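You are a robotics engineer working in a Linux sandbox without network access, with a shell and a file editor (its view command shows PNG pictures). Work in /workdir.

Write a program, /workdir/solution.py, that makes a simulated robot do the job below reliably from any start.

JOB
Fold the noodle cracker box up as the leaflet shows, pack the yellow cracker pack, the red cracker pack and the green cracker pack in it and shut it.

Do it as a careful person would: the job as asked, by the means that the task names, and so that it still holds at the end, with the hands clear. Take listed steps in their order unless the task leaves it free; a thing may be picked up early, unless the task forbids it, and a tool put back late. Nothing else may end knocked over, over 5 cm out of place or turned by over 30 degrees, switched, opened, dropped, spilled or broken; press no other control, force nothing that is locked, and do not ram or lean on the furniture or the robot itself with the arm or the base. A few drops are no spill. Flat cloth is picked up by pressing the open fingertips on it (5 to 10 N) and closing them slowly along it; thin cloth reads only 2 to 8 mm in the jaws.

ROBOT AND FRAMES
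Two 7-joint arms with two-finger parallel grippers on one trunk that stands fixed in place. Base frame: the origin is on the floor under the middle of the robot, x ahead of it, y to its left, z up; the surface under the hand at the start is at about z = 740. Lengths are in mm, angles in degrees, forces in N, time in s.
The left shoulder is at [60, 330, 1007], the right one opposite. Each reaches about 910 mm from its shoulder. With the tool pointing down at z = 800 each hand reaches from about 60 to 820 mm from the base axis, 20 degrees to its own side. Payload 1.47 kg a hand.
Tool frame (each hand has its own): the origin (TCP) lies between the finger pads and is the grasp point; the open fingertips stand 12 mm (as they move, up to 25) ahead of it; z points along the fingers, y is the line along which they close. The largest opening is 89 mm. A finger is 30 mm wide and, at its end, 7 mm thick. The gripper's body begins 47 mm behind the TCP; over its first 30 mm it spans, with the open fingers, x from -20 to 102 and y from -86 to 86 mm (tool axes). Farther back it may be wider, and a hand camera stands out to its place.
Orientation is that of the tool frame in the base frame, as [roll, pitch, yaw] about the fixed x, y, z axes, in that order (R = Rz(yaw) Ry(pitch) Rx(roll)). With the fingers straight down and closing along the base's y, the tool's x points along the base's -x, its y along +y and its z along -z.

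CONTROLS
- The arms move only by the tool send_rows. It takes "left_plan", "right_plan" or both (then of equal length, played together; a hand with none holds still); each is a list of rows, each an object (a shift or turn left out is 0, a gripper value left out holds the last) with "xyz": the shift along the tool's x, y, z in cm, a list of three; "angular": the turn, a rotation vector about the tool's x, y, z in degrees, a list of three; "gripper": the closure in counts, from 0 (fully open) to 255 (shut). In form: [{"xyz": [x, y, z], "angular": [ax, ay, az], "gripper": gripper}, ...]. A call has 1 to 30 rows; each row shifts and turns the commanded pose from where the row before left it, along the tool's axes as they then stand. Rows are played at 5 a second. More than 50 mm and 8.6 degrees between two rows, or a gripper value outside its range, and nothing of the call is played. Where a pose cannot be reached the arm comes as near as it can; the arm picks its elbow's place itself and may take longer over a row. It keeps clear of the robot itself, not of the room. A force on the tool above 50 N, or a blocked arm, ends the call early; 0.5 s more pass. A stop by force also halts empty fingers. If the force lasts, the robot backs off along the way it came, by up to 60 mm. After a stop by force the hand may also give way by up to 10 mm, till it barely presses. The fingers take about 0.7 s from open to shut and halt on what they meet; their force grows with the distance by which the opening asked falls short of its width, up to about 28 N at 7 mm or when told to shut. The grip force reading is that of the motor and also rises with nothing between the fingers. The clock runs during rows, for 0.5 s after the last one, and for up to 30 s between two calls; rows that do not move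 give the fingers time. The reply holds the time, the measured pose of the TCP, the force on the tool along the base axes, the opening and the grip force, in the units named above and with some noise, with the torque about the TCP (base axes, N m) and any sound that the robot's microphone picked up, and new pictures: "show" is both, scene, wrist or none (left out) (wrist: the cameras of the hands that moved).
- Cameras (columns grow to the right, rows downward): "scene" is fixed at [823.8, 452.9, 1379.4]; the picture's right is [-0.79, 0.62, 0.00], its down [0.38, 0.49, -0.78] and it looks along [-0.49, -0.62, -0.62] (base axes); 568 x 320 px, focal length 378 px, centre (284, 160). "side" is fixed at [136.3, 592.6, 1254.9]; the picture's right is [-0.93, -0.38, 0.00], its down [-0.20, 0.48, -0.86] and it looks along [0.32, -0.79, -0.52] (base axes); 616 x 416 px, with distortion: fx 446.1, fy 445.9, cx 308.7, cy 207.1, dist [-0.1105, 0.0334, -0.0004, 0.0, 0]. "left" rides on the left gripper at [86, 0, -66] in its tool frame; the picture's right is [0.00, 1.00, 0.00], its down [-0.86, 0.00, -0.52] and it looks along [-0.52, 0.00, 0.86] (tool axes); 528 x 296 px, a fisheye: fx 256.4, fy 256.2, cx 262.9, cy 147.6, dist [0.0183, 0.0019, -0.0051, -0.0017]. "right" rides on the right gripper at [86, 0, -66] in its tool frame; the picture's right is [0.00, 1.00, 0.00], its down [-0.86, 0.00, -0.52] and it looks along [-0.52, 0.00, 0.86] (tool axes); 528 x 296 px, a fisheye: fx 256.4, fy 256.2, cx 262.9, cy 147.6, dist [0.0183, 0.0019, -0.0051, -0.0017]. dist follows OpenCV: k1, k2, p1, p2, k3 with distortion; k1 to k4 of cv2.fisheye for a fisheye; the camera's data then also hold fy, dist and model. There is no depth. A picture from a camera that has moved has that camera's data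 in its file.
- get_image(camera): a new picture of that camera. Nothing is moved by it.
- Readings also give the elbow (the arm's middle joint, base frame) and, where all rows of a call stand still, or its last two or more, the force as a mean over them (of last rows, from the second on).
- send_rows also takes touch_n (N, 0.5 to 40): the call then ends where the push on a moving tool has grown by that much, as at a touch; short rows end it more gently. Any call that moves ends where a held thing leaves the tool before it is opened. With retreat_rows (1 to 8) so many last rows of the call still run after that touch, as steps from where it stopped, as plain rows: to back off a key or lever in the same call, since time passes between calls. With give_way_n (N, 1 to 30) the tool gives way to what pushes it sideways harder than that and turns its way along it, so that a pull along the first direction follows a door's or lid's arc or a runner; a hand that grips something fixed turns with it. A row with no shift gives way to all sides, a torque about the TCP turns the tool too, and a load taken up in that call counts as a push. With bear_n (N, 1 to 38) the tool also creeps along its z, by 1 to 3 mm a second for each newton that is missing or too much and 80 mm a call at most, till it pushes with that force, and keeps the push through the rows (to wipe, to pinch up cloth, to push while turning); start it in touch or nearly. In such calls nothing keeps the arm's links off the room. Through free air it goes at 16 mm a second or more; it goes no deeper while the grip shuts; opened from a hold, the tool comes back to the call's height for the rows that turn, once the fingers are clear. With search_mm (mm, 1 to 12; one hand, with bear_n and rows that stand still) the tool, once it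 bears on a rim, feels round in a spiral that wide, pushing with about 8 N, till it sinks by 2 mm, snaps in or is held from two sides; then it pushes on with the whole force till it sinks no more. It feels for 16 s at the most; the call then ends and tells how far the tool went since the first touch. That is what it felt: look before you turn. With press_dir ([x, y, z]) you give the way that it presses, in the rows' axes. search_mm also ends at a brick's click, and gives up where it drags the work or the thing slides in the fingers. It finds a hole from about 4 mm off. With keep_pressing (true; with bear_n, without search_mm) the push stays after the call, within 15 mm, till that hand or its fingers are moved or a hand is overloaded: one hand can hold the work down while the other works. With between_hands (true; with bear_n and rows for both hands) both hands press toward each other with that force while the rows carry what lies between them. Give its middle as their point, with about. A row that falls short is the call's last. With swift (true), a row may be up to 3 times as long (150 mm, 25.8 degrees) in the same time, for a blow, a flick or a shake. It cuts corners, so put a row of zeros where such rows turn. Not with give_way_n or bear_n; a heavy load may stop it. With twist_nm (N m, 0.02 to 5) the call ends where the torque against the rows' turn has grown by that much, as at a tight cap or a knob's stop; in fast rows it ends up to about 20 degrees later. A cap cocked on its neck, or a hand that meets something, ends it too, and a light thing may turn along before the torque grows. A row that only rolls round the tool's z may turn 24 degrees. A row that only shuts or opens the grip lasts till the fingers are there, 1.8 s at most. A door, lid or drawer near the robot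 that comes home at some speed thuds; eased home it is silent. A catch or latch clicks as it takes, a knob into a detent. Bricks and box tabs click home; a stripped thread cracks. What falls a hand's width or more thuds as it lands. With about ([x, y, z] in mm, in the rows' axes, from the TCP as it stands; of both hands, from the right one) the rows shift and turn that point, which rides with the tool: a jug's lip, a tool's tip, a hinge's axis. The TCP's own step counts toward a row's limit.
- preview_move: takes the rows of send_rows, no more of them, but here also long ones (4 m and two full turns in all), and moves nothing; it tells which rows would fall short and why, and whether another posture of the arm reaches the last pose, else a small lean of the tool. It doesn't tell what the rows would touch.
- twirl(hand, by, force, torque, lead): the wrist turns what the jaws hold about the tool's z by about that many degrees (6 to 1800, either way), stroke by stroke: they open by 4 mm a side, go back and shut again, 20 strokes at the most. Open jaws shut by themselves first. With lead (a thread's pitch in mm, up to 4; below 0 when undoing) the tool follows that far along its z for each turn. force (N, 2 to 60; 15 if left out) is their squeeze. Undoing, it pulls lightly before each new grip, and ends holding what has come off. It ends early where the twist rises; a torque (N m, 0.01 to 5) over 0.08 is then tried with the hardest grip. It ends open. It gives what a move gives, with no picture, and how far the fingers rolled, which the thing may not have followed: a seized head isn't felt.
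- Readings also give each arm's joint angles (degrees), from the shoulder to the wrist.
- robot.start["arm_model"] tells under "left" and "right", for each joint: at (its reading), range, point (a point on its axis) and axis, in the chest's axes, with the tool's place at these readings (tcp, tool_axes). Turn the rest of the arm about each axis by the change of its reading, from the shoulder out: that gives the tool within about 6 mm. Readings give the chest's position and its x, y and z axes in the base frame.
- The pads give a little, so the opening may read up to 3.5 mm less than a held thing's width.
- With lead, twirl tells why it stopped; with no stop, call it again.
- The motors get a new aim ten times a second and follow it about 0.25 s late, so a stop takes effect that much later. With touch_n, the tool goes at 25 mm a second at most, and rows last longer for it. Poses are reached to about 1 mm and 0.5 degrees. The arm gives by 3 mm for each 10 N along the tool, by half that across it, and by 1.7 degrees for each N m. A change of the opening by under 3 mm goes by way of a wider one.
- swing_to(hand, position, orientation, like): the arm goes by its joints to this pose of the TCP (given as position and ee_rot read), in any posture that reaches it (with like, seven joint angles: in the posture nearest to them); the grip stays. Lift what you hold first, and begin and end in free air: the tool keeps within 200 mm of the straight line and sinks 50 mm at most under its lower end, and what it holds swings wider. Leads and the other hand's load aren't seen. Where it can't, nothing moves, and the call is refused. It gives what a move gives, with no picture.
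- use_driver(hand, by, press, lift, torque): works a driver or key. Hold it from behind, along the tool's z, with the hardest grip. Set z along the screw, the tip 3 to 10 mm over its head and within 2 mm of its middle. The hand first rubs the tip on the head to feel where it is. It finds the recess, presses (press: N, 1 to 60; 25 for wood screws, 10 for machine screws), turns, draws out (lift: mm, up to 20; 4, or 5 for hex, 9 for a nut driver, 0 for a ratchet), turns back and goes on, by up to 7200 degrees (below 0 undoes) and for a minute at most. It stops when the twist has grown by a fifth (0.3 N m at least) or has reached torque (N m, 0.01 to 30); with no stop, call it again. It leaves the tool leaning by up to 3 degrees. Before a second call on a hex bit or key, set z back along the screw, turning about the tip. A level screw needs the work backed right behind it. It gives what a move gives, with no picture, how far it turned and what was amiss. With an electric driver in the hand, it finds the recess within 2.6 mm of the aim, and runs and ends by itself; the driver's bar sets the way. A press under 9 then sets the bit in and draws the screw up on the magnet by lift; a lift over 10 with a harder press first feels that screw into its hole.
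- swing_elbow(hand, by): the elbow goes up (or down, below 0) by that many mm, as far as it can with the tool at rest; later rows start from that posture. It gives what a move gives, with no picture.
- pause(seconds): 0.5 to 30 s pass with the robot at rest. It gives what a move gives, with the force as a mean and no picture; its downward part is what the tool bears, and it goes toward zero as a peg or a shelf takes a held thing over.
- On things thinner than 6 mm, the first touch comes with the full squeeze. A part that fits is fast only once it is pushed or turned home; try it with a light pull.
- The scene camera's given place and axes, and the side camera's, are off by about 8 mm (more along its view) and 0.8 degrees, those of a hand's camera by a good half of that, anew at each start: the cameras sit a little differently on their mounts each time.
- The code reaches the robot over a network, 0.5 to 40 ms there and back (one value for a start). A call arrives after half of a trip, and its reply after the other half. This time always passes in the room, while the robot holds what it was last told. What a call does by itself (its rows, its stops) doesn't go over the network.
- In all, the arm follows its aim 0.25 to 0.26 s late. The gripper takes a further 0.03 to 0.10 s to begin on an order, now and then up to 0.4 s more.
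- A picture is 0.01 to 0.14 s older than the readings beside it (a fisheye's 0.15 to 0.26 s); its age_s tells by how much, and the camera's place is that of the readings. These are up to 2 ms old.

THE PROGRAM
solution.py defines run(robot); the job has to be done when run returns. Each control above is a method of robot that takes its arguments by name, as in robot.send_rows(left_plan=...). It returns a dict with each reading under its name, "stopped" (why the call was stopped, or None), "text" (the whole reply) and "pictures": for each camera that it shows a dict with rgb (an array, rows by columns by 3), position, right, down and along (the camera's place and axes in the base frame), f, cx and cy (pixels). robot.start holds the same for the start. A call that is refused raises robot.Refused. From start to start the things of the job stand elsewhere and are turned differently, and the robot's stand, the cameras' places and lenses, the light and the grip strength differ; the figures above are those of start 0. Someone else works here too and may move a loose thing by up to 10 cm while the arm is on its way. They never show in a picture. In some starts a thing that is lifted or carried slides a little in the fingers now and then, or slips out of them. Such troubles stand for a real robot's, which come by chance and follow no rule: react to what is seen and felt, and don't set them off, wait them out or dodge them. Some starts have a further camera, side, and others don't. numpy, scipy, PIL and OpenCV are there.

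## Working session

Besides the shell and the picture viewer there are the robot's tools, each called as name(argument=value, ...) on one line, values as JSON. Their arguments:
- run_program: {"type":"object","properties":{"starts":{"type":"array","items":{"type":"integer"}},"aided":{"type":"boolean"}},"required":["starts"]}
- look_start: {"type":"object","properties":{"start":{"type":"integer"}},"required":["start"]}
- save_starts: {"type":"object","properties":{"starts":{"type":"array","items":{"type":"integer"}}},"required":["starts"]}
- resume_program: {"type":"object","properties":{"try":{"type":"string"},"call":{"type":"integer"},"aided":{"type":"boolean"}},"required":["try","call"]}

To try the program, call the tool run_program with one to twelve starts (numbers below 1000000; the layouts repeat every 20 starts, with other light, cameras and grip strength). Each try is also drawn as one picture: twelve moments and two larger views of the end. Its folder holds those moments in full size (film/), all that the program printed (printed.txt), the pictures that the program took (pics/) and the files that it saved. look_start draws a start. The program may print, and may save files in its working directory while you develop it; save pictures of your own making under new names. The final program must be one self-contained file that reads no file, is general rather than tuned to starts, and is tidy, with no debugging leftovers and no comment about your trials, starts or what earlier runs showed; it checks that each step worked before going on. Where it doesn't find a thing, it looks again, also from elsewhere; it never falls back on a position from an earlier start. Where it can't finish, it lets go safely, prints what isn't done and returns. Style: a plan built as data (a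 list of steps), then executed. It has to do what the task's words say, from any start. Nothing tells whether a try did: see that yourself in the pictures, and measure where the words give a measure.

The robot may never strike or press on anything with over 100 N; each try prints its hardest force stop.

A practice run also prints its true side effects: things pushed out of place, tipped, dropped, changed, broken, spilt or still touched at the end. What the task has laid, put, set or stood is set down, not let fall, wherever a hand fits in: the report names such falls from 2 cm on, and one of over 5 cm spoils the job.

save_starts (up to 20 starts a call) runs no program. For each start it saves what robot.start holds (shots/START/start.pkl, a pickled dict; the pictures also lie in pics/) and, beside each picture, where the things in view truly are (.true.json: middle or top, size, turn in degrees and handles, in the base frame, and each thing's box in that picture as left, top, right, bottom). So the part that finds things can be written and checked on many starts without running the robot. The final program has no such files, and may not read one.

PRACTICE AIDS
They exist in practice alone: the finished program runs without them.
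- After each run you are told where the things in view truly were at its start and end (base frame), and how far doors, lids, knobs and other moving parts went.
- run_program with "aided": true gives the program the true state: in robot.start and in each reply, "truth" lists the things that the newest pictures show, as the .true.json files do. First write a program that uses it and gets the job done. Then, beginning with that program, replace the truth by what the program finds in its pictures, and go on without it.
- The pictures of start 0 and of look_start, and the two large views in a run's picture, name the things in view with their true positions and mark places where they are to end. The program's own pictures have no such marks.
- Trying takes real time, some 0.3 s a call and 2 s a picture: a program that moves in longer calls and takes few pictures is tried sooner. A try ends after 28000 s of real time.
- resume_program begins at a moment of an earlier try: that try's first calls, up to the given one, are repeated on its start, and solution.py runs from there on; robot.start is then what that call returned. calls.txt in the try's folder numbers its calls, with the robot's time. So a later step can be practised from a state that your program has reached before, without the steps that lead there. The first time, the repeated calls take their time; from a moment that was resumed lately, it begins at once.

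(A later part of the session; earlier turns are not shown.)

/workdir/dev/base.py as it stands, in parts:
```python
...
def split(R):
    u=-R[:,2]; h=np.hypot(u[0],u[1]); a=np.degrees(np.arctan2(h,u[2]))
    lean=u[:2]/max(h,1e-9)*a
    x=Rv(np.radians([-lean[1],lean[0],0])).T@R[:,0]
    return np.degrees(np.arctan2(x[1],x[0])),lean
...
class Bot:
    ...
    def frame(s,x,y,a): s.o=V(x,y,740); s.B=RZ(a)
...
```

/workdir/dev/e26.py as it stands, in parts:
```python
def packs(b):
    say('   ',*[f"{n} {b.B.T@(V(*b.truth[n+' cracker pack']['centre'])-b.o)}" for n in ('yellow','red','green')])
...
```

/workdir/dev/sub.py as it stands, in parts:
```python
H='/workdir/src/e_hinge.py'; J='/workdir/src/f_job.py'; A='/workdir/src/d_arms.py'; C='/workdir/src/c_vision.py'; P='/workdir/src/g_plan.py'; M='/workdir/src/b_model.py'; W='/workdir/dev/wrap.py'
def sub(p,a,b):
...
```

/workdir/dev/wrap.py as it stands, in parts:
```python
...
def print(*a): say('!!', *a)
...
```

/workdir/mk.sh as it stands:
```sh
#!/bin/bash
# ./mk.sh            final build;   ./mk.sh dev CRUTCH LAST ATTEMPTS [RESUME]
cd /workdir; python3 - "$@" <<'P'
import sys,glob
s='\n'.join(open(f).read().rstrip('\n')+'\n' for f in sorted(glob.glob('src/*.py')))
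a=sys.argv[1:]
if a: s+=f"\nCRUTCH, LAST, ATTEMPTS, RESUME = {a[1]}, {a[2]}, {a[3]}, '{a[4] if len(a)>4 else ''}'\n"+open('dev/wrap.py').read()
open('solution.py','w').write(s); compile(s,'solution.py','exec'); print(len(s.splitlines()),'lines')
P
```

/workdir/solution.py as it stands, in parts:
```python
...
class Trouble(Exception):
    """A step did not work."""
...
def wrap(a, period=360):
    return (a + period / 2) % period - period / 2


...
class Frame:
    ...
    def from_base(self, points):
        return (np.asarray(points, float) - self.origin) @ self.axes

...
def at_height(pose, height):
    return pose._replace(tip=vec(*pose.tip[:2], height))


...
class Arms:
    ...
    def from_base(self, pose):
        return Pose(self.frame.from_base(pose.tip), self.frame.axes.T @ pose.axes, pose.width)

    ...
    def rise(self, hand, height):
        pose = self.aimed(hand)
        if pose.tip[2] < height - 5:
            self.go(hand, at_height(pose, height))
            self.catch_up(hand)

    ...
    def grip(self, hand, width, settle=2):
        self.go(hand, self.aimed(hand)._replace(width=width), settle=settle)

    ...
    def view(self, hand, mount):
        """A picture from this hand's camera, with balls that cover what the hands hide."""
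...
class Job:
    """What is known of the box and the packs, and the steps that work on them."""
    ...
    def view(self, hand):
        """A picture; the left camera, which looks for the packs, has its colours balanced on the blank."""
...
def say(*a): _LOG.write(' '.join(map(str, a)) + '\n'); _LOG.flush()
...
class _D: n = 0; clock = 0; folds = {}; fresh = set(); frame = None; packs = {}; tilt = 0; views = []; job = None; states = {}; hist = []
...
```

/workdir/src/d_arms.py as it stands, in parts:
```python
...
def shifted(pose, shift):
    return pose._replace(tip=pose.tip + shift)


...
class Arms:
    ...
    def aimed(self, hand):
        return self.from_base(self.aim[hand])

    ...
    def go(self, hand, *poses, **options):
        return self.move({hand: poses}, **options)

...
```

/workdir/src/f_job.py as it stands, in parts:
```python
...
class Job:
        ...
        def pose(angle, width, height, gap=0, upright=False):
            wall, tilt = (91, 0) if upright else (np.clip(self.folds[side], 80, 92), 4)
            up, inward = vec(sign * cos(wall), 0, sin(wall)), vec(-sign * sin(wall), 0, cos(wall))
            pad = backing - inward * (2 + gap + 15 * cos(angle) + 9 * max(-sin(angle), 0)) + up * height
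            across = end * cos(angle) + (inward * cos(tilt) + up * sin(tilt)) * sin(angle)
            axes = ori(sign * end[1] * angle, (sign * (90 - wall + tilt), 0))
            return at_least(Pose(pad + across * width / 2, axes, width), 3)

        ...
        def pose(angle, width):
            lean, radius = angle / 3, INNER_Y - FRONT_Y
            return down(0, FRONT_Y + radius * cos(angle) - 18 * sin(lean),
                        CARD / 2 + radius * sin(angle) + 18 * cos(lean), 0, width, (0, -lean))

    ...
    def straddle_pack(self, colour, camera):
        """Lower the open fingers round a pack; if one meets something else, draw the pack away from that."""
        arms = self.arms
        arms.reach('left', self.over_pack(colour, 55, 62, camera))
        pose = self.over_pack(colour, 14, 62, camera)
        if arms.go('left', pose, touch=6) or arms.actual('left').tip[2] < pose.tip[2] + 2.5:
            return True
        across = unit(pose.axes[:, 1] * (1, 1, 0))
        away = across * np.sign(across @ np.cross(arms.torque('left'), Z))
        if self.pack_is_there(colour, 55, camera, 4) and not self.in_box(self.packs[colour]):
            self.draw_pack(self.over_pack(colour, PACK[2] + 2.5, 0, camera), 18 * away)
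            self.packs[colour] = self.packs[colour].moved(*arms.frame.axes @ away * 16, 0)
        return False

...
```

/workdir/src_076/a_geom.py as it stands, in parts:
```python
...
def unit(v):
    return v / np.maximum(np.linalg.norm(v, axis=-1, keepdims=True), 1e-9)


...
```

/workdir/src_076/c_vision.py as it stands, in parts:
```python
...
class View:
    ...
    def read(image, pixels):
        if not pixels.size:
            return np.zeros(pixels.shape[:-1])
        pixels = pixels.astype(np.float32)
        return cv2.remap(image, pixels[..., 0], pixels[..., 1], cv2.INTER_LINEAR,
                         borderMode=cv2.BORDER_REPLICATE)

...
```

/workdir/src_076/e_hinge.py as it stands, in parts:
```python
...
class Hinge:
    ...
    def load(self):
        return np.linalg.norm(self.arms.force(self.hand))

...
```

```bash
cd /workdir; python3 - <<'P'
s=open('src/f_job.py').read()
a="""        across = unit(pose.axes[:, 1] * (1, 1, 0))
"""
assert s.count(a)==1
s=s.replace(a,"""        arms.go('left', shifted(arms.aimed('left'), -1.5 * Z), settle=2)    # the torque tells which finger
"""+a)
open('src/f_job.py','w').write(s)
P
./mk.sh; grep -h "held thing" runs/0[5-7]*/log.txt | grep -E "carry_pack|set_down" | sed -E 's/ box.*STOP/ STOP/; s/  +/ /g' | cut -c1-140; grep -l "held thing left" runs/0{69,74,77,78}*/printed.txt | xargs grep -H "held thing" | cut -c1-110; grep -H -E "^!!.*pack" runs/0{57,67,76}*/log.txt | grep -v INJECTED | cut -c1-170; ls runs/078_start264/pics | tail -44 | grep png | tr '\n' ' '
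```

```text
1839 lines
540 752 carry_pack:1462 L[-52.4 255. 33.3] F[-0.3 -2.5 -0.6] w44 STOP row 8 (left hand): the held thing left the tool; the comman
568 790 carry_pack:1538 L[ 3.9 265.4 41.1] F[ 0.6 0.2 -0.5] w44 STOP row 9 (left hand): the held thing left the tool; the comman
613 852 carry_pack:1538 L[ 97.6 235.4 44.8] F[-0.6 -2. 1.1] w44 STOP row 7 (left hand): the held thing left the tool; the comman
runs/074_start234/printed.txt:Could not pack the red pack: stopped in row 14 (left hand): the held thing left 
runs/074_start234/printed.txt:Could not pack the green pack: stopped in row 12 (left hand): the held thing lef
runs/077_start241/printed.txt:Could not pack the red pack: stopped in row 17 (left hand): the held thing left 
runs/078_start264/printed.txt:Could not pack the green pack: stopped in row 14 (left hand): the held thing lef
runs/078_start270/printed.txt:Could not pack the green pack: stopped in row 11 (left hand): the held thing lef
runs/078_start274/printed.txt:Could not pack the green pack: stopped in row 7 (left hand): the held thing left
runs/057_start113/log.txt:!! The box is packed and shut.
runs/057_start22/log.txt:!! Could not pack the red pack: stopped in row 9 (left hand): the held thing left the tool; the commanded pose is now the measured one.
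runs/057_start22/log.txt:!! The box is packed and shut.
runs/057_start28/log.txt:!! The box is packed and shut.
runs/057_start36/log.txt:!! The box is packed and shut.
runs/057_start39/log.txt:!! The box is packed and shut.
runs/057_start41/log.txt:!! The box is packed and shut.
runs/057_start46/log.txt:!! The box is packed and shut.
runs/057_start49/log.txt:!! Could not pack the green pack: stopped in row 7 (left hand): the held thing left the tool; the commanded pose is now the measured one.
runs/057_start49/log.txt:!! The box is packed and shut.
runs/057_start51/log.txt:!! The box is packed and shut.
runs/057_start52/log.txt:!! The box is packed and shut.
runs/057_start54/log.txt:!! The box is packed and shut.
runs/057_start55/log.txt:!! The box is packed and shut.
runs/067_start25/log.txt:!! The box is packed and shut.
runs/067_start27/log.txt:!! The box is packed and shut.
runs/067_start28/log.txt:!! The box is packed and shut.
runs/067_start30/log.txt:!! The box is packed and shut.
runs/067_start38/log.txt:!! The box is packed and shut.
runs/067_start40/log.txt:!! The box is packed and shut.
runs/067_start43/log.txt:!! The box is packed and shut.
runs/067_start44/log.txt:!! The box is packed and shut.
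runs/067_start46/log.txt:!! The box is packed and shut.
runs/067_start51/log.txt:!! Not done: crease the inner wall; raise the front wall; fold the inner wall over the ears and lock its tabs; move the box to where both hands r
runs/067_start54/log.txt:!! The box is packed and shut.
runs/067_start57/log.txt:!! The box is packed and shut.
runs/076_start200/log.txt:!! The box is packed and shut.
runs/076_start201/log.txt:!! The box is packed and shut.
runs/076_start202/log.txt:!! Could not pack the green pack: the fingers do not fit over the green pack.
runs/076_start202/log.txt:!! The box is packed and shut.
runs/076_start208/log.txt:!! Could not pack the green pack: the fingers do not fit over the green pack.
runs/076_start208/log.txt:!! The box is packed and shut.
runs/076_start209/log.txt:!! Could not pack the red pack: stopped in row 12 (left hand): the held thing left the tool; the commanded pose is now the measured one.
runs/076_start209/log.txt:!! The box is packed and shut.
runs/076_start213/log.txt:!! The box is packed and shut.
runs/076_start215/log.txt:!! The box is packed and shut.
runs/076_start216/log.txt:!! The box is packed and shut.
runs/076_start218/log.txt:!! The box is packed and shut.
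runs/076_start231/log.txt:!! Could not pack the yellow pack: the yellow pack is not in the fingers.
runs/076_start231/log.txt:!! The box is packed and shut.
709_left.png 711_left.png 723_left.png 727_left.png 732_left.png 736_left.png 738_left.png 741_left.png 743_left.png 751_left.png 759_left.png 763_left.png 766_left.png 784_left.png 787_left.png 792_left.png 802_left.png 811_right.png 829_right.png 836_right.png 855_left.png 863_right.png 
```

```bash
cd /workdir; python3 - <<'P'
import json,glob,numpy as np
for r in ('074_start234','077_start241','078_start264','078_start270','078_start274'):
    out=[]
    for f in sorted(glob.glob(f'runs/{r}/pics/*_left.json'),key=lambda f:int(f.split('/')[-1].split('_')[0])):
        d=json.load(open(f)); p=np.array(d['position']); a=np.array(d['along']); n=int(f.split('/')[-1].split('_')[0])
        h=-a[:2]/np.linalg.norm(a[:2]); tip=p[:2]-86*h; z=p[2]-740-84
        if n>520 and z<85: out.append(f'{n}:({tip[0]:.0f},{tip[1]:.0f},z{z:.0f})')
    print(r,' '.join(out))
P
```

```text
074_start234 604:(328,120,z57) 609:(369,84,z56) 617:(362,-66,z77) 636:(373,244,z56) 667:(399,130,z56) 676:(442,-58,z77) 709:(596,180,z57) 733:(572,151,z57) 741:(401,-61,z83)
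077_start241 640:(407,57,z58) 649:(358,-124,z76) 666:(387,192,z56) 698:(405,76,z58) 707:(436,-116,z77) 744:(566,61,z58) 748:(531,100,z57) 756:(398,-120,z81)
078_start264 639:(309,181,z57) 647:(358,-55,z78) 669:(341,296,z58) 677:(437,-49,z78) 711:(584,276,z59) 743:(514,146,z58) 751:(398,-53,z80)
078_start270 603:(298,72,z57) 612:(357,-98,z76) 631:(263,199,z56) 640:(435,-93,z78) 673:(551,169,z56) 698:(513,104,z58) 706:(398,-97,z78)
078_start274 646:(331,121,z56) 654:(357,-57,z75) 677:(371,244,z59) 685:(439,-51,z78) 719:(596,182,z58) 741:(599,183,z57) 750:(399,-54,z83)
```

```bash
cd /workdir; cp -r src src_081; cat > dev/x31.py <<'P'

# ---- injected slips late in the carry (first attempt for each pack)
DROPS = {(566, 61): (120, 50, 30), (585, 274): (60, 130, 0), (550, 171): (0, 100, 60), (568, 142): (85, 20, 110),
         (598, 181): (145, 70, 140), (571, 149): (35, 0, 85), (663, 73): (None, None, None)}
_done = set(); _carry = Job.carry_pack; _key = []
def _carry_pack(self, colour, taken, slot):
    y = DROPS[_key[0]][list(('yellow', 'red', 'green')).index(colour)]
    if y is None or colour in _done: return _carry(self, colour, taken, slot)
    _done.add(colour); arms = self.arms
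    over = shifted(slot, Z * 62); way = [shifted(taken, Z * 34)]
    def at(y): 
        part = (taken.tip[1] - y) / (taken.tip[1] - slot.tip[1]); return way[0].tip + (slot.tip - taken.tip) * (part, part, 0)
    if taken.tip[1] > 215: way.append(over._replace(tip=at(190)))
    arms.go('left', *way, at_height(way[-1], over.tip[2]), at_height(over._replace(tip=at(y)), over.tip[2]), step=25, settle=1, carrying=True)
    arms.grip('left', 64); arms.rise('left', 110); arms.grip('left', 44); self.view('left')
    f, t = _D.packs[colour]; say('DROPPED', colour, y, arms.frame.from_base(f.origin), round(wrap(f.heading - arms.frame.heading - 90, 180)), 'tilt', t)
    raise Trouble('INJECTED slip')
Job.carry_pack = _carry_pack
_search = Job.search_packs
def _search_packs(self, colours):
    _search(self, colours)
    if not _key: _key.append(min(DROPS, key=lambda k: np.hypot(*(self.packs['green'].origin[:2] - k))))
Job.search_packs = _search_packs
P
./mk.sh dev 0 22 4; cat dev/x31.py >> solution.py; python3 -m py_compile solution.py
```

```text
1968 lines
```

run_program(starts=[276,1,4,10,11,14,17], aided=true)

```text
start 276: the program ran to its end; ended at 971 s after 724 calls; force stops 0; side effects: none; picture: runs/081_start276/film.png
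truly, at the start (base frame, mm): noodle cracker box middle [454.0, -158.0, 741.0], turned -159.0 degrees; yellow cracker pack middle [389.0, 67.0, 750.0], turned -162.0 degrees; noodle cracker box inside top [455.0, -160.0, 743.0], turned -159.0 degrees; red cracker pack middle [371.0, 185.0, 750.0], turned 14.0 degrees; green cracker pack middle [663.0, 73.0, 750.0], turned -121.0 degrees; bamboo slat middle [405.0, 292.0, 756.0], turned 0.0 degrees; noodle cracker box inner wall middle [396.0, -4.0, 741.0], turned to -0.0 degrees (shut 90.0, open 0.0); noodle cracker box right side middle [337.0, -203.0, 741.0], turned to 0.0 degrees (shut 90.0, open 0.0); noodle cracker box wall top middle [406.0, -29.0, 741.0], turned to -0.0 degrees (shut 90.0, open 0.0); noodle cracker box back wall middle [493.0, -262.0, 741.0], turned to -0.0 degrees (shut 90.0, open 0.0); noodle cracker box right back ear middle [376.0, -306.0, 741.0], turned to 0.0 degrees (shut 90.0, open 0.0); noodle cracker box left front ear middle [532.0, -9.0, 741.0], turned to -0.0 degrees (shut 90.0, open 0.0); bamboo slat middle [405.0, 346.0, 756.0], turned 0.0 degrees; noodle cracker box front wall middle [415.0, -55.0, 741.0], turned to -0.0 degrees (shut 90.0, open 0.0); dowel cap middle [550.0, 330.0, 749.0], turned 90.0 degrees; noodle cracker box right front ear middle [297.0, -97.0, 741.0], turned to -0.0 degrees (shut 90.0, open 0.0)
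truly, at the end (base frame, mm): noodle cracker box middle [400.0, -104.0, 741.0], turned -176.0 degrees; yellow cracker pack middle [343.0, -112.0, 753.0], turned -86.0 degrees; noodle cracker box inside top [401.0, -106.0, 743.0], turned -176.0 degrees; red cracker pack middle [456.0, -103.0, 753.0], turned 95.0 degrees; green cracker pack middle [400.0, -109.0, 753.0], turned -86.0 degrees; noodle cracker box lid flap middle [413.0, -284.0, 921.0], turned to 100.9 degrees (shut 90.0, open 0.0); noodle cracker box lid middle [412.0, -266.0, 844.0], turned to 24.8 degrees (shut 90.0, open 0.0); noodle cracker box right lid wing middle [302.0, -262.0, 853.0], turned to 50.1 degrees (shut 90.0, open 0.0); noodle cracker box left lid wing middle [519.0, -247.0, 853.0], turned to 53.0 degrees (shut 90.0, open 0.0); noodle cracker box wall top middle [395.0, -21.0, 790.0], turned to 81.9 degrees (shut 90.0, open 0.0); noodle cracker box inner wall middle [395.0, -25.0, 767.0], turned to 97.1 degrees (shut 90.0, open 0.0); noodle cracker box front wall middle [394.0, -18.0, 766.0], turned to 89.5 degrees (shut 90.0, open 0.0); noodle cracker box left side middle [501.0, -97.0, 766.0], turned to 90.9 degrees (shut 90.0, open 0.0); noodle cracker box right side middle [299.0, -111.0, 766.0], turned to 90.8 degrees (shut 90.0, open 0.0); noodle cracker box right back ear middle [332.0, -194.0, 765.0], turned to 87.7 degrees (shut 90.0, open 0.0); noodle cracker box left back ear middle [480.0, -184.0, 765.0], turned to 87.0 degrees (shut 90.0, open 0.0)
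truly, parts that move: noodle cracker box inner wall turns from 90 (shut) to 0 (open) degrees: -0 at the start, -0 to 141.1 on the way, 97.1 at the end; noodle cracker box right side turns from 90 (shut) to 0 (open) degrees: 0 at the start, 0 to 157.7 on the way, 90.8 at the end; noodle cracker box wall top turns from 90 (shut) to 0 (open) degrees: -0 at the start, -0.6 to 90.9 on the way, 81.9 at the end; noodle cracker box back wall turns from 90 (shut) to 0 (open) degrees: -0 at the start, -1 to 64.4 on the way, 37.9 at the end; noodle cracker box right back ear turns from 90 (shut) to 0 (open) degrees: 0 at the start, -68.4 to 164.8 on the way, 87.7 at the end; noodle cracker box left front ear turns from 90 (shut) to 0 (open) degrees: -0 at the start, -69.8 to 164.8 on the way, 89.6 at the end; noodle cracker box front wall turns from 90 (shut) to 0 (open) degrees: -0 at the start, -0.1 to 90.7 on the way, 89.5 at the end; noodle cracker box right front ear turns from 90 (shut) to 0 (open) degrees: -0 at the start, -68.5 to 165.1 on the way, 89.6 at the end

start 1: the program ran to its end; ended at 888 s after 654 calls; force stops 0; side effects: yellow cracker pack was let fall 4 cm into its place; picture: runs/081_start1/film.png
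truly, at the start (base frame, mm): noodle cracker box middle [388.0, -211.0, 741.0], turned -177.0 degrees; yellow cracker pack middle [407.0, 53.0, 750.0], turned 23.0 degrees; noodle cracker box inside top [388.0, -213.0, 743.0], turned -177.0 degrees; red cracker pack middle [385.0, 191.0, 750.0], turned -15.0 degrees; green cracker pack middle [566.0, 61.0, 750.0], turned -132.0 degrees; bamboo slat middle [405.0, 292.0, 756.0], turned 0.0 degrees; dowel cap middle [550.0, 330.0, 749.0], turned 90.0 degrees; bamboo slat middle [405.0, 346.0, 756.0], turned 0.0 degrees; dowel cap middle [605.0, 330.0, 749.0], turned 90.0 degrees; dowel cap middle [550.0, 385.0, 749.0], turned 90.0 degrees; bamboo slat middle [405.0, 400.0, 756.0], turned 0.0 degrees; dowel cap middle [605.0, 385.0, 749.0], turned 90.0 degrees; bamboo slat middle [405.0, 454.0, 756.0], turned 0.0 degrees; noodle cracker box front wall middle [382.0, -101.0, 741.0], turned to -0.0 degrees (shut 90.0, open 0.0); noodle cracker box left side middle [513.0, -205.0, 741.0], turned to 0.0 degrees (shut 90.0, open 0.0); noodle cracker box wall top middle [380.0, -73.0, 741.0], turned to -0.0 degrees (shut 90.0, open 0.0)
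truly, at the end (base frame, mm): noodle cracker box middle [404.0, -124.0, 741.0], turned -174.0 degrees; yellow cracker pack middle [388.0, 4.0, 779.0], turned 97.0 degrees; noodle cracker box inside top [404.0, -126.0, 743.0], turned -174.0 degrees; red cracker pack middle [385.0, 191.0, 750.0], turned -15.0 degrees; green cracker pack middle [566.0, 61.0, 750.0], turned -132.0 degrees; noodle cracker box lid flap middle [426.0, -331.0, 907.0], turned to 98.6 degrees (shut 90.0, open 0.0); noodle cracker box lid middle [422.0, -299.0, 833.0], turned to 19.3 degrees (shut 90.0, open 0.0); noodle cracker box right lid wing middle [313.0, -301.0, 844.0], turned to 50.1 degrees (shut 90.0, open 0.0); noodle cracker box left lid wing middle [529.0, -278.0, 845.0], turned to 52.9 degrees (shut 90.0, open 0.0); noodle cracker box wall top middle [396.0, -41.0, 790.0], turned to 81.2 degrees (shut 90.0, open 0.0); noodle cracker box back wall middle [415.0, -230.0, 755.0], turned to 33.6 degrees (shut 90.0, open 0.0); noodle cracker box right back ear middle [339.0, -215.0, 765.0], turned to 89.1 degrees (shut 90.0, open 0.0); noodle cracker box left back ear middle [487.0, -200.0, 765.0], turned to 87.4 degrees (shut 90.0, open 0.0); noodle cracker box left front ear middle [467.0, -34.0, 765.0], turned to 89.6 degrees (shut 90.0, open 0.0); noodle cracker box inner wall middle [396.0, -45.0, 767.0], turned to 97.8 degrees (shut 90.0, open 0.0); noodle cracker box front wall middle [395.0, -38.0, 766.0], turned to 89.5 degrees (shut 90.0, open 0.0)
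truly, parts that move: noodle cracker box front wall turns from 90 (shut) to 0 (open) degrees: -0 at the start, -0.1 to 90.7 on the way, 89.5 at the end; noodle cracker box left side turns from 90 (shut) to 0 (open) degrees: 0 at the start, 0 to 157.7 on the way, 90.7 at the end; noodle cracker box wall top turns from 90 (shut) to 0 (open) degrees: -0 at the start, -0.6 to 90.4 on the way, 81.2 at the end; noodle cracker box left front ear turns from 90 (shut) to 0 (open) degrees: -0 at the start, -68.1 to 168.9 on the way, 89.6 at the end; noodle cracker box inner wall turns from 90 (shut) to 0 (open) degrees: -0 at the start, -0 to 139.3 on the way, 97.8 at the end; noodle cracker box back wall turns from 90 (shut) to 0 (open) degrees: -0 at the start, -0.9 to 63.3 on the way, 33.6 at the end; noodle cracker box left back ear turns from 90 (shut) to 0 (open) degrees: 0 at the start, -68.1 to 164.3 on the way, 87.4 at the end; noodle cracker box right side turns from 90 (shut) to 0 (open) degrees: 0 at the start, -0.1 to 157.9 on the way, 90.8 at the end

start 4: the program ran to its end; ended at 1144 s after 856 calls; force stops 0; side effects: yellow cracker pack was let fall 3 cm into its place; red cracker pack was let fall 4 cm into its place; picture: runs/081_start4/film.png
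truly, at the start (base frame, mm): noodle cracker box middle [373.0, -91.0, 741.0], turned 171.0 degrees; yellow cracker pack middle [310.0, 179.0, 750.0], turned 14.0 degrees; noodle cracker box inside top [373.0, -93.0, 743.0], turned 171.0 degrees; red cracker pack middle [342.0, 297.0, 750.0], turned -143.0 degrees; green cracker pack middle [585.0, 274.0, 750.0], turned -114.0 degrees; bamboo slat middle [355.0, 392.0, 756.0], turned 0.0 degrees; dowel cap middle [500.0, 430.0, 749.0], turned 90.0 degrees; bamboo slat middle [355.0, 446.0, 756.0], turned 0.0 degrees; dowel cap middle [555.0, 430.0, 749.0], turned 90.0 degrees; dowel cap middle [500.0, 485.0, 749.0], turned 90.0 degrees; bamboo slat middle [355.0, 500.0, 756.0], turned 0.0 degrees; dowel cap middle [555.0, 485.0, 749.0], turned 90.0 degrees; noodle cracker box inner wall middle [398.0, 72.0, 741.0], turned to -0.0 degrees (shut 90.0, open 0.0); noodle cracker box back wall middle [356.0, -201.0, 741.0], turned to -0.0 degrees (shut 90.0, open 0.0); bamboo slat middle [355.0, 554.0, 756.0], turned 0.0 degrees; noodle cracker box left side middle [497.0, -110.0, 741.0], turned to 0.0 degrees (shut 90.0, open 0.0)
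truly, at the end (base frame, mm): noodle cracker box middle [399.0, -59.0, 741.0], turned -175.0 degrees; yellow cracker pack middle [360.0, -72.0, 753.0], turned 94.0 degrees; noodle cracker box inside top [399.0, -61.0, 743.0], turned -175.0 degrees; red cracker pack middle [409.0, 87.0, 775.0], turned -85.0 degrees; green cracker pack middle [585.0, 274.0, 750.0], turned -114.0 degrees; noodle cracker box lid flap middle [417.0, -260.0, 912.0], turned to 100.0 degrees (shut 90.0, open 0.0); noodle cracker box lid middle [415.0, -231.0, 837.0], turned to 19.1 degrees (shut 90.0, open 0.0); noodle cracker box right lid wing middle [305.0, -231.0, 847.0], turned to 49.9 degrees (shut 90.0, open 0.0); noodle cracker box left lid wing middle [522.0, -211.0, 847.0], turned to 50.8 degrees (shut 90.0, open 0.0); noodle cracker box wall top middle [392.0, 24.0, 790.0], turned to 81.9 degrees (shut 90.0, open 0.0); noodle cracker box back wall middle [409.0, -165.0, 756.0], turned to 36.0 degrees (shut 90.0, open 0.0); noodle cracker box right back ear middle [333.0, -149.0, 765.0], turned to 89.1 degrees (shut 90.0, open 0.0); noodle cracker box left back ear middle [481.0, -137.0, 765.0], turned to 87.0 degrees (shut 90.0, open 0.0); noodle cracker box left front ear middle [463.0, 30.0, 765.0], turned to 89.6 degrees (shut 90.0, open 0.0); noodle cracker box inner wall middle [392.0, 20.0, 767.0], turned to 97.2 degrees (shut 90.0, open 0.0); noodle cracker box front wall middle [391.0, 27.0, 766.0], turned to 89.5 degrees (shut 90.0, open 0.0)
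truly, parts that move: noodle cracker box inner wall turns from 90 (shut) to 0 (open) degrees: -0 at the start, -0 to 139.8 on the way, 97.2 at the end; noodle cracker box back wall turns from 90 (shut) to 0 (open) degrees: -0 at the start, -0.9 to 63.5 on the way, 36 at the end; noodle cracker box left side turns from 90 (shut) to 0 (open) degrees: 0 at the start, 0 to 158 on the way, 91 at the end; noodle cracker box front wall turns from 90 (shut) to 0 (open) degrees: -0 at the start, -0.1 to 90.7 on the way, 89.5 at the end; noodle cracker box right side turns from 90 (shut) to 0 (open) degrees: 0 at the start, 0 to 155.4 on the way, 90.7 at the end; noodle cracker box left back ear turns from 90 (shut) to 0 (open) degrees: 0 at the start, -69.2 to 164.5 on the way, 87 at the end; noodle cracker box wall top turns from 90 (shut) to 0 (open) degrees: -0 at the start, -0.4 to 90.5 on the way, 81.9 at the end; noodle cracker box right back ear turns from 90 (shut) to 0 (open) degrees: 0 at the start, -60.9 to 164.7 on the way, 89.1 at the end

start 10: the program ran to its end; ended at 1110 s after 835 calls; force stops 0; side effects: none; picture: runs/081_start10/film.png
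truly, at the start (base frame, mm): noodle cracker box middle [372.0, -185.0, 741.0], turned -170.0 degrees; yellow cracker pack middle [296.0, 74.0, 750.0], turned -15.0 degrees; noodle cracker box inside top [372.0, -187.0, 743.0], turned -170.0 degrees; red cracker pack middle [264.0, 200.0, 750.0], turned -85.0 degrees; green cracker pack middle [550.0, 171.0, 750.0], turned -65.0 degrees; noodle cracker box left back ear middle [514.0, -273.0, 741.0], turned to 0.0 degrees (shut 90.0, open 0.0); noodle cracker box left side middle [496.0, -164.0, 741.0], turned to 0.0 degrees (shut 90.0, open 0.0); box leaflet middle [715.0, -230.0, 873.0], turned -106.0 degrees; noodle cracker box left lid wing middle [522.0, -382.0, 741.0], turned to 0.0 degrees (shut 90.0, open 0.0); noodle cracker box back wall middle [390.0, -294.0, 741.0], turned to -0.0 degrees (shut 90.0, open 0.0); noodle cracker box lid middle [408.0, -398.0, 741.0], turned to 0.0 degrees (shut 90.0, open 0.0); bamboo slat middle [355.0, 292.0, 756.0], turned 0.0 degrees; noodle cracker box left front ear middle [477.0, -53.0, 741.0], turned to -0.0 degrees (shut 90.0, open 0.0); noodle cracker box inner wall middle [344.0, -22.0, 741.0], turned to -0.0 degrees (shut 90.0, open 0.0); dowel cap middle [500.0, 330.0, 749.0], turned 90.0 degrees; noodle cracker box lid flap middle [425.0, -498.0, 741.0], turned to 0.0 degrees (shut 90.0, open 0.0)
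truly, at the end (base frame, mm): noodle cracker box middle [397.0, -102.0, 741.0], turned -174.0 degrees; yellow cracker pack middle [357.0, -108.0, 753.0], turned -84.0 degrees; noodle cracker box inside top [398.0, -103.0, 743.0], turned -174.0 degrees; red cracker pack middle [373.0, 7.0, 785.0], turned -84.0 degrees; green cracker pack middle [550.0, 171.0, 750.0], turned -65.0 degrees; noodle cracker box lid flap middle [417.0, -301.0, 912.0], turned to 100.6 degrees (shut 90.0, open 0.0); noodle cracker box lid middle [414.0, -273.0, 837.0], turned to 19.7 degrees (shut 90.0, open 0.0); noodle cracker box right lid wing middle [305.0, -274.0, 847.0], turned to 49.8 degrees (shut 90.0, open 0.0); noodle cracker box left lid wing middle [522.0, -252.0, 847.0], turned to 50.9 degrees (shut 90.0, open 0.0); noodle cracker box wall top middle [389.0, -18.0, 790.0], turned to 87.8 degrees (shut 90.0, open 0.0); noodle cracker box inner wall middle [390.0, -22.0, 766.0], turned to 91.3 degrees (shut 90.0, open 0.0); noodle cracker box front wall middle [389.0, -15.0, 766.0], turned to 89.4 degrees (shut 90.0, open 0.0); noodle cracker box right front ear middle [318.0, -26.0, 765.0], turned to 89.6 degrees (shut 90.0, open 0.0); noodle cracker box left front ear middle [461.0, -12.0, 765.0], turned to 89.6 degrees (shut 90.0, open 0.0); noodle cracker box right side middle [297.0, -112.0, 766.0], turned to 90.9 degrees (shut 90.0, open 0.0); noodle cracker box left side middle [498.0, -92.0, 766.0], turned to 90.8 degrees (shut 90.0, open 0.0)
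truly, parts that move: noodle cracker box left back ear turns from 90 (shut) to 0 (open) degrees: 0 at the start, -71 to 165 on the way, 87.2 at the end; noodle cracker box left side turns from 90 (shut) to 0 (open) degrees: 0 at the start, 0 to 158.5 on the way, 90.8 at the end; noodle cracker box left lid wing turns from 90 (shut) to 0 (open) degrees: 0 at the start, 0 to 101 on the way, 50.9 at the end; noodle cracker box back wall turns from 90 (shut) to 0 (open) degrees: -0 at the start, -1.3 to 62.5 on the way, 35.8 at the end; noodle cracker box lid turns from 90 (shut) to 0 (open) degrees: 0 at the start, -0.5 to 47.4 on the way, 19.7 at the end; noodle cracker box left front ear turns from 90 (shut) to 0 (open) degrees: -0 at the start, -71 to 167.5 on the way, 89.6 at the end; noodle cracker box inner wall turns from 90 (shut) to 0 (open) degrees: -0 at the start, -0.1 to 140.5 on the way, 91.3 at the end; noodle cracker box lid flap turns from 90 (shut) to 0 (open) degrees: 0 at the start, 0 to 172 on the way, 100.6 at the end

start 11: the program ran to its end; ended at 951 s after 680 calls; force stops 0; side effects: none; picture: runs/081_start11/film.png
truly, at the start (base frame, mm): noodle cracker box middle [437.0, -174.0, 741.0], turned 170.0 degrees; yellow cracker pack middle [398.0, 75.0, 750.0], turned -178.0 degrees; noodle cracker box inside top [436.0, -176.0, 743.0], turned 170.0 degrees; red cracker pack middle [385.0, 222.0, 750.0], turned 165.0 degrees; green cracker pack middle [568.0, 142.0, 750.0], turned 18.0 degrees; bamboo slat middle [405.0, 292.0, 756.0], turned 0.0 degrees; dowel cap middle [550.0, 330.0, 749.0], turned 90.0 degrees; bamboo slat middle [405.0, 346.0, 756.0], turned 0.0 degrees; dowel cap middle [605.0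, 330.0, 749.0], turned 90.0 degrees; noodle cracker box back wall middle [418.0, -283.0, 741.0], turned to -0.0 degrees (shut 90.0, open 0.0); noodle cracker box right side middle [313.0, -152.0, 741.0], turned to 0.0 degrees (shut 90.0, open 0.0); noodle cracker box front wall middle [456.0, -65.0, 741.0], turned to -0.0 degrees (shut 90.0, open 0.0); dowel cap middle [550.0, 385.0, 749.0], turned 90.0 degrees; noodle cracker box left side middle [561.0, -196.0, 741.0], turned to 0.0 degrees (shut 90.0, open 0.0); noodle cracker box wall top middle [461.0, -38.0, 741.0], turned to -0.0 degrees (shut 90.0, open 0.0); bamboo slat middle [405.0, 400.0, 756.0], turned 0.0 degrees
truly, at the end (base frame, mm): noodle cracker box middle [398.0, -86.0, 741.0], turned -175.0 degrees; yellow cracker pack middle [376.0, 29.0, 783.0], turned -85.0 degrees; noodle cracker box inside top [398.0, -88.0, 743.0], turned -175.0 degrees; red cracker pack middle [385.0, 222.0, 750.0], turned 165.0 degrees; green cracker pack middle [568.0, 142.0, 750.0], turned 18.0 degrees; noodle cracker box lid flap middle [417.0, -287.0, 911.0], turned to 98.3 degrees (shut 90.0, open 0.0); noodle cracker box lid middle [414.0, -258.0, 835.0], turned to 21.2 degrees (shut 90.0, open 0.0); noodle cracker box right lid wing middle [305.0, -258.0, 846.0], turned to 49.8 degrees (shut 90.0, open 0.0); noodle cracker box left lid wing middle [521.0, -238.0, 846.0], turned to 52.8 degrees (shut 90.0, open 0.0); noodle cracker box wall top middle [390.0, -3.0, 790.0], turned to 83.0 degrees (shut 90.0, open 0.0); noodle cracker box back wall middle [408.0, -192.0, 755.0], turned to 34.0 degrees (shut 90.0, open 0.0); noodle cracker box right back ear middle [332.0, -177.0, 765.0], turned to 87.6 degrees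 (shut 90.0, open 0.0); noodle cracker box left front ear middle [462.0, 4.0, 765.0], turned to 89.6 degrees (shut 90.0, open 0.0); noodle cracker box left back ear middle [479.0, -162.0, 765.0], turned to 88.4 degrees (shut 90.0, open 0.0); noodle cracker box inner wall middle [390.0, -6.0, 767.0], turned to 96.1 degrees (shut 90.0, open 0.0); noodle cracker box front wall middle [390.0, 1.0, 766.0], turned to 89.4 degrees (shut 90.0, open 0.0)
truly, parts that move: noodle cracker box back wall turns from 90 (shut) to 0 (open) degrees: -0 at the start, -1.4 to 61.1 on the way, 34 at the end; noodle cracker box right side turns from 90 (shut) to 0 (open) degrees: 0 at the start, 0 to 157.8 on the way, 90.8 at the end; noodle cracker box front wall turns from 90 (shut) to 0 (open) degrees: -0 at the start, -0.1 to 90.7 on the way, 89.4 at the end; noodle cracker box left side turns from 90 (shut) to 0 (open) degrees: 0 at the start, 0 to 157.8 on the way, 90.8 at the end; noodle cracker box wall top turns from 90 (shut) to 0 (open) degrees: -0 at the start, -0.4 to 91.1 on the way, 83 at the end; noodle cracker box right back ear turns from 90 (shut) to 0 (open) degrees: 0 at the start, -68.9 to 165.4 on the way, 87.6 at the end; noodle cracker box right front ear turns from 90 (shut) to 0 (open) degrees: -0 at the start, -68.9 to 168.3 on the way, 89.6 at the end; noodle cracker box left back ear turns from 90 (shut) to 0 (open) degrees: 0 at the start, -68.1 to 164.2 on the way, 88.4 at the end

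start 14: the program ran to its end; ended at 896 s after 649 calls; force stops 0; side effects: yellow cracker pack was let fall 4 cm into its place; picture: runs/081_start14/film.png
truly, at the start (base frame, mm): noodle cracker box middle [487.0, -130.0, 741.0], turned 171.0 degrees; yellow cracker pack middle [330.0, 119.0, 750.0], turned -5.0 degrees; noodle cracker box inside top [486.0, -132.0, 743.0], turned 171.0 degrees; red cracker pack middle [374.0, 245.0, 750.0], turned 128.0 degrees; green cracker pack middle [598.0, 181.0, 750.0], turned -95.0 degrees; bamboo slat middle [405.0, 342.0, 756.0], turned 0.0 degrees; bamboo slat middle [405.0, 396.0, 756.0], turned 0.0 degrees; dowel cap middle [550.0, 380.0, 749.0], turned 90.0 degrees; bamboo slat middle [405.0, 450.0, 756.0], turned 0.0 degrees; dowel cap middle [605.0, 380.0, 749.0], turned 90.0 degrees; dowel cap middle [550.0, 435.0, 749.0], turned 90.0 degrees; dowel cap middle [605.0, 435.0, 749.0], turned 90.0 degrees; bamboo slat middle [405.0, 504.0, 756.0], turned 0.0 degrees; noodle cracker box right side middle [362.0, -112.0, 741.0], turned to 0.0 degrees (shut 90.0, open 0.0); noodle cracker box back wall middle [470.0, -240.0, 741.0], turned to -0.0 degrees (shut 90.0, open 0.0); noodle cracker box right back ear middle [346.0, -221.0, 741.0], turned to 0.0 degrees (shut 90.0, open 0.0)
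truly, at the end (base frame, mm): noodle cracker box middle [399.0, -54.0, 741.0], turned -174.0 degrees; yellow cracker pack middle [335.0, 90.0, 774.0], turned 95.0 degrees; noodle cracker box inside top [399.0, -55.0, 743.0], turned -174.0 degrees; red cracker pack middle [374.0, 245.0, 750.0], turned 128.0 degrees; green cracker pack middle [598.0, 181.0, 750.0], turned -95.0 degrees; noodle cracker box lid flap middle [418.0, -247.0, 916.0], turned to 99.0 degrees (shut 90.0, open 0.0); noodle cracker box lid middle [416.0, -222.0, 839.0], turned to 20.6 degrees (shut 90.0, open 0.0); noodle cracker box right lid wing middle [307.0, -222.0, 850.0], turned to 50.9 degrees (shut 90.0, open 0.0); noodle cracker box left lid wing middle [523.0, -200.0, 850.0], turned to 51.3 degrees (shut 90.0, open 0.0); noodle cracker box wall top middle [391.0, 29.0, 790.0], turned to 82.0 degrees (shut 90.0, open 0.0); noodle cracker box back wall middle [410.0, -159.0, 756.0], turned to 37.0 degrees (shut 90.0, open 0.0); noodle cracker box right back ear middle [334.0, -144.0, 765.0], turned to 88.6 degrees (shut 90.0, open 0.0); noodle cracker box left back ear middle [481.0, -130.0, 765.0], turned to 87.2 degrees (shut 90.0, open 0.0); noodle cracker box inner wall middle [391.0, 26.0, 767.0], turned to 97.1 degrees (shut 90.0, open 0.0); noodle cracker box left front ear middle [462.0, 36.0, 765.0], turned to 89.6 degrees (shut 90.0, open 0.0); noodle cracker box front wall middle [391.0, 33.0, 766.0], turned to 89.5 degrees (shut 90.0, open 0.0)
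truly, parts that move: noodle cracker box right side turns from 90 (shut) to 0 (open) degrees: 0 at the start, 0 to 158.7 on the way, 90.8 at the end; noodle cracker box back wall turns from 90 (shut) to 0 (open) degrees: -0 at the start, -0.8 to 64 on the way, 37 at the end; noodle cracker box right back ear turns from 90 (shut) to 0 (open) degrees: 0 at the start, -71.5 to 164.4 on the way, 88.6 at the end; noodle cracker box front wall turns from 90 (shut) to 0 (open) degrees: -0 at the start, -0.1 to 90.7 on the way, 89.5 at the end; noodle cracker box right front ear turns from 90 (shut) to 0 (open) degrees: -0 at the start, -71.5 to 165.7 on the way, 89.6 at the end; noodle cracker box left side turns from 90 (shut) to 0 (open) degrees: 0 at the start, 0 to 158.1 on the way, 91.1 at the end; noodle cracker box wall top turns from 90 (shut) to 0 (open) degrees: -0 at the start, -0 to 90.7 on the way, 82 at the end; noodle cracker box left back ear turns from 90 (shut) to 0 (open) degrees: 0 at the start, -69.4 to 164.7 on the way, 87.2 at the end

start 17: the program ran to its end; ended at 889 s after 654 calls; force stops 0; side effects: yellow cracker pack was let fall 3 cm into its place; picture: runs/081_start17/film.png
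truly, at the start (base frame, mm): noodle cracker box middle [403.0, -192.0, 741.0], turned -166.0 degrees; yellow cracker pack middle [418.0, 78.0, 750.0], turned 178.0 degrees; noodle cracker box inside top [403.0, -193.0, 743.0], turned -166.0 degrees; red cracker pack middle [353.0, 172.0, 750.0], turned -6.0 degrees; green cracker pack middle [571.0, 149.0, 750.0], turned 103.0 degrees; noodle cracker box left back ear middle [551.0, -269.0, 741.0], turned to 0.0 degrees (shut 90.0, open 0.0); box leaflet middle [758.0, -158.0, 873.0], turned -99.0 degrees; noodle cracker box left lid wing middle [567.0, -377.0, 741.0], turned to 0.0 degrees (shut 90.0, open 0.0); bamboo slat middle [405.0, 292.0, 756.0], turned 0.0 degrees; noodle cracker box left side middle [525.0, -162.0, 741.0], turned to 0.0 degrees (shut 90.0, open 0.0); dowel cap middle [550.0, 330.0, 749.0], turned 90.0 degrees; bamboo slat middle [405.0, 346.0, 756.0], turned 0.0 degrees; noodle cracker box back wall middle [429.0, -299.0, 741.0], turned to -0.0 degrees (shut 90.0, open 0.0); dowel cap middle [605.0, 330.0, 749.0], turned 90.0 degrees; noodle cracker box lid middle [454.0, -402.0, 741.0], turned to 0.0 degrees (shut 90.0, open 0.0); dowel cap middle [550.0, 385.0, 749.0], turned 90.0 degrees
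truly, at the end (base frame, mm): noodle cracker box middle [400.0, -83.0, 741.0], turned -175.0 degrees; yellow cracker pack middle [372.0, -53.0, 780.0], turned -85.0 degrees; noodle cracker box inside top [400.0, -85.0, 743.0], turned -175.0 degrees; red cracker pack middle [353.0, 172.0, 750.0], turned -6.0 degrees; green cracker pack middle [571.0, 149.0, 750.0], turned 103.0 degrees; noodle cracker box lid flap middle [417.0, -277.0, 916.0], turned to 98.2 degrees (shut 90.0, open 0.0); noodle cracker box lid middle [415.0, -251.0, 839.0], turned to 21.0 degrees (shut 90.0, open 0.0); noodle cracker box right lid wing middle [305.0, -250.0, 849.0], turned to 50.9 degrees (shut 90.0, open 0.0); noodle cracker box left lid wing middle [522.0, -232.0, 849.0], turned to 50.9 degrees (shut 90.0, open 0.0); noodle cracker box wall top middle [393.0, 0.0, 790.0], turned to 81.1 degrees (shut 90.0, open 0.0); noodle cracker box back wall middle [409.0, -188.0, 756.0], turned to 36.5 degrees (shut 90.0, open 0.0); noodle cracker box right back ear middle [334.0, -173.0, 765.0], turned to 87.5 degrees (shut 90.0, open 0.0); noodle cracker box left back ear middle [481.0, -161.0, 765.0], turned to 87.3 degrees (shut 90.0, open 0.0); noodle cracker box left front ear middle [465.0, 6.0, 765.0], turned to 89.6 degrees (shut 90.0, open 0.0); noodle cracker box inner wall middle [393.0, -3.0, 767.0], turned to 97.9 degrees (shut 90.0, open 0.0); noodle cracker box front wall middle [393.0, 4.0, 766.0], turned to 89.5 degrees (shut 90.0, open 0.0)
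truly, parts that move: noodle cracker box left back ear turns from 90 (shut) to 0 (open) degrees: 0 at the start, -68.4 to 165 on the way, 87.3 at the end; noodle cracker box left lid wing turns from 90 (shut) to 0 (open) degrees: 0 at the start, 0 to 102.6 on the way, 50.9 at the end; noodle cracker box left side turns from 90 (shut) to 0 (open) degrees: 0 at the start, -0.1 to 157.8 on the way, 90.9 at the end; noodle cracker box back wall turns from 90 (shut) to 0 (open) degrees: -0 at the start, -1.2 to 63.6 on the way, 36.5 at the end; noodle cracker box lid turns from 90 (shut) to 0 (open) degrees: 0 at the start, -0.5 to 48.5 on the way, 21 at the end; noodle cracker box left front ear turns from 90 (shut) to 0 (open) degrees: -0 at the start, -68.5 to 166.5 on the way, 89.6 at the end; noodle cracker box lid flap turns from 90 (shut) to 0 (open) degrees: 0 at the start, 0 to 168.6 on the way, 98.2 at the end; noodle cracker box front wall turns from 90 (shut) to 0 (open) degrees: -0 at the start, -0.1 to 90.7 on the way, 89.5 at the end
```

```bash
cd /workdir; ./mk.sh; for d in runs/081_start*; do echo "=== $d"; grep -E '^!!|^DROPPED|^## end' $d/log.txt | sed -E 's/array//g; s/  +/ /g; s/ mounts.*//; s/ (NS|FS|NFE|FFE|NBE|FBE|WT|BW|LID|NW|FWG|FL)[=?]-?[0-9]+//g' | cut -c1-200; done
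```

```text
1839 lines
=== runs/081_start1
DROPPED yellow 120 [ -1.1 128.4 29. ] 1 tilt 29
!! Could not pack the yellow pack: INJECTED slip.
!! Could not pack the yellow pack: the yellow pack is not to be seen.
!! Could not pack the yellow pack: the yellow pack is not to be seen.
!! Could not pack the yellow pack: the yellow pack is not to be seen.
!! Not done: pack the yellow pack; pack the red pack; make room between them; pack the green pack; draw the packs together.
## end 888 box[-0.3 -1.5]-0 {'yellow': (([ -1.9, 127.5, 29. ]), 29), 'red': (([ 16. , 313.7, 0. ]), 0), 'green': (([181.4, 164.3, 0. ]), 0)}
=== runs/081_start10
!! Could not turn in the far front ear: the far front ear jams.
!! Could not turn in the far front ear: the far front ear jams.
!! Could not raise the front wall: the front wall stands at 4 degrees only.
!! Could not pack the yellow pack: stopped in row 8 (left hand): the held thing left the tool; the commanded pose is now the measured one.
DROPPED red 100 [ -8. 108.8 36. ] 0 tilt 38
!! Could not pack the red pack: INJECTED slip.
!! Could not pack the red pack: the red pack is not to be seen.
!! Could not pack the red pack: the fingers do not fit over the front wall.
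!! Could not pack the red pack: the fingers do not fit over the front wall.
!! Not done: pack the red pack; make room between them; pack the green pack; draw the packs together.
## end 1110 box[-0.4 0.2]0 {'yellow': (([-40.8, -1.6, 3. ]), 0), 'red': (([-13. , 111.1, 35. ]), 37), 'green': (([179.9, 256. , 0. ]), 0)}
=== runs/081_start11
DROPPED yellow 85 [ -9.5 116. 33. ] 0 tilt 34
!! Could not pack the yellow pack: INJECTED slip.
!! Could not pack the yellow pack: the yellow pack is not to be seen.
!! Could not pack the yellow pack: the yellow pack is not to be seen.
!! Could not pack the yellow pack: the yellow pack is not to be seen.
!! Not done: pack the yellow pack; pack the red pack; make room between them; pack the green pack; draw the packs together.
## end 951 box[ 1.8 -0.2]-0 {'yellow': (([ -9.6, 116.3, 33. ]), 34), 'red': (([ 17.1, 307.7, 0. ]), 0), 'green': (([192. , 211.3, 0. ]), 0)}
=== runs/081_start14
DROPPED yellow 145 [-48.4 149.4 24. ] -1 tilt 23
!! Could not pack the yellow pack: INJECTED slip.
!! Could not pack the yellow pack: the yellow pack is not to be seen.
!! Could not pack the yellow pack: the yellow pack is not to be seen.
!! Could not pack the yellow pack: the yellow pack is not to be seen.
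!! Not done: pack the yellow pack; pack the red pack; make room between them; pack the green pack; draw the packs together.
## end 896 box[-0.2 -0.4]0 {'yellow': (([-49.1, 149.4, 24. ]), 23), 'red': (([ 5.6, 299.6, 0. ]), 0), 'green': (([221.9, 212.9, 0. ]), 0)}
=== runs/081_start17
DROPPED yellow 35 [-25.6 31.3 30. ] 0 tilt 26
!! Could not pack the yellow pack: INJECTED slip.
!! Could not pack the yellow pack: the yellow pack is not to be seen.
!! Could not pack the yellow pack: the yellow pack is not to be seen.
!! Could not pack the yellow pack: the yellow pack is not to be seen.
!! Not done: pack the yellow pack; pack the red pack; make room between them; pack the green pack; draw the packs together.
## end 889 box[-0.4 -0.9]0 {'yellow': (([-25.8, 31.3, 30. ]), 26), 'red': (([-25.8, 257.1, 0. ]), 0), 'green': (([189.5, 215.9, 0. ]), 0)}
=== runs/081_start276
!! The box is packed and shut.
## end 971 box[-0.1 0.6]0 {'yellow': (([-57.5, -3.6, 3. ]), 0), 'red': (([55.8, -2.2, 3. ]), 0), 'green': (([-0.5, -4.4, 3. ]), 0)}
=== runs/081_start4
DROPPED yellow 60 [-47.5 57.1 37. ] 1 tilt 35
!! Could not pack the yellow pack: INJECTED slip.
!! Could not pack the yellow pack: the yellow pack is not to be seen.
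!! Could not pack the yellow pack: the yellow pack is not to be seen.
DROPPED red 130 [ 16.7 137. 27. ] 0 tilt 26
!! Could not pack the red pack: INJECTED slip.
!! Could not pack the red pack: the red pack is not to be seen.
!! Could not pack the red pack: a pack does not lie flat.
!! Could not pack the red pack: the red pack is not to be seen.
!! Not done: pack the red pack; make room between them; pack the green pack; draw the packs together.
## end 1144 box[ 0. -0.6]-0 {'yellow': (([-40. , -9.9, 3. ]), 0), 'red': (([ 23.7, 143.8, 25. ]), 25), 'green': (([216.5, 313.5, 0. ]), 0)}
```

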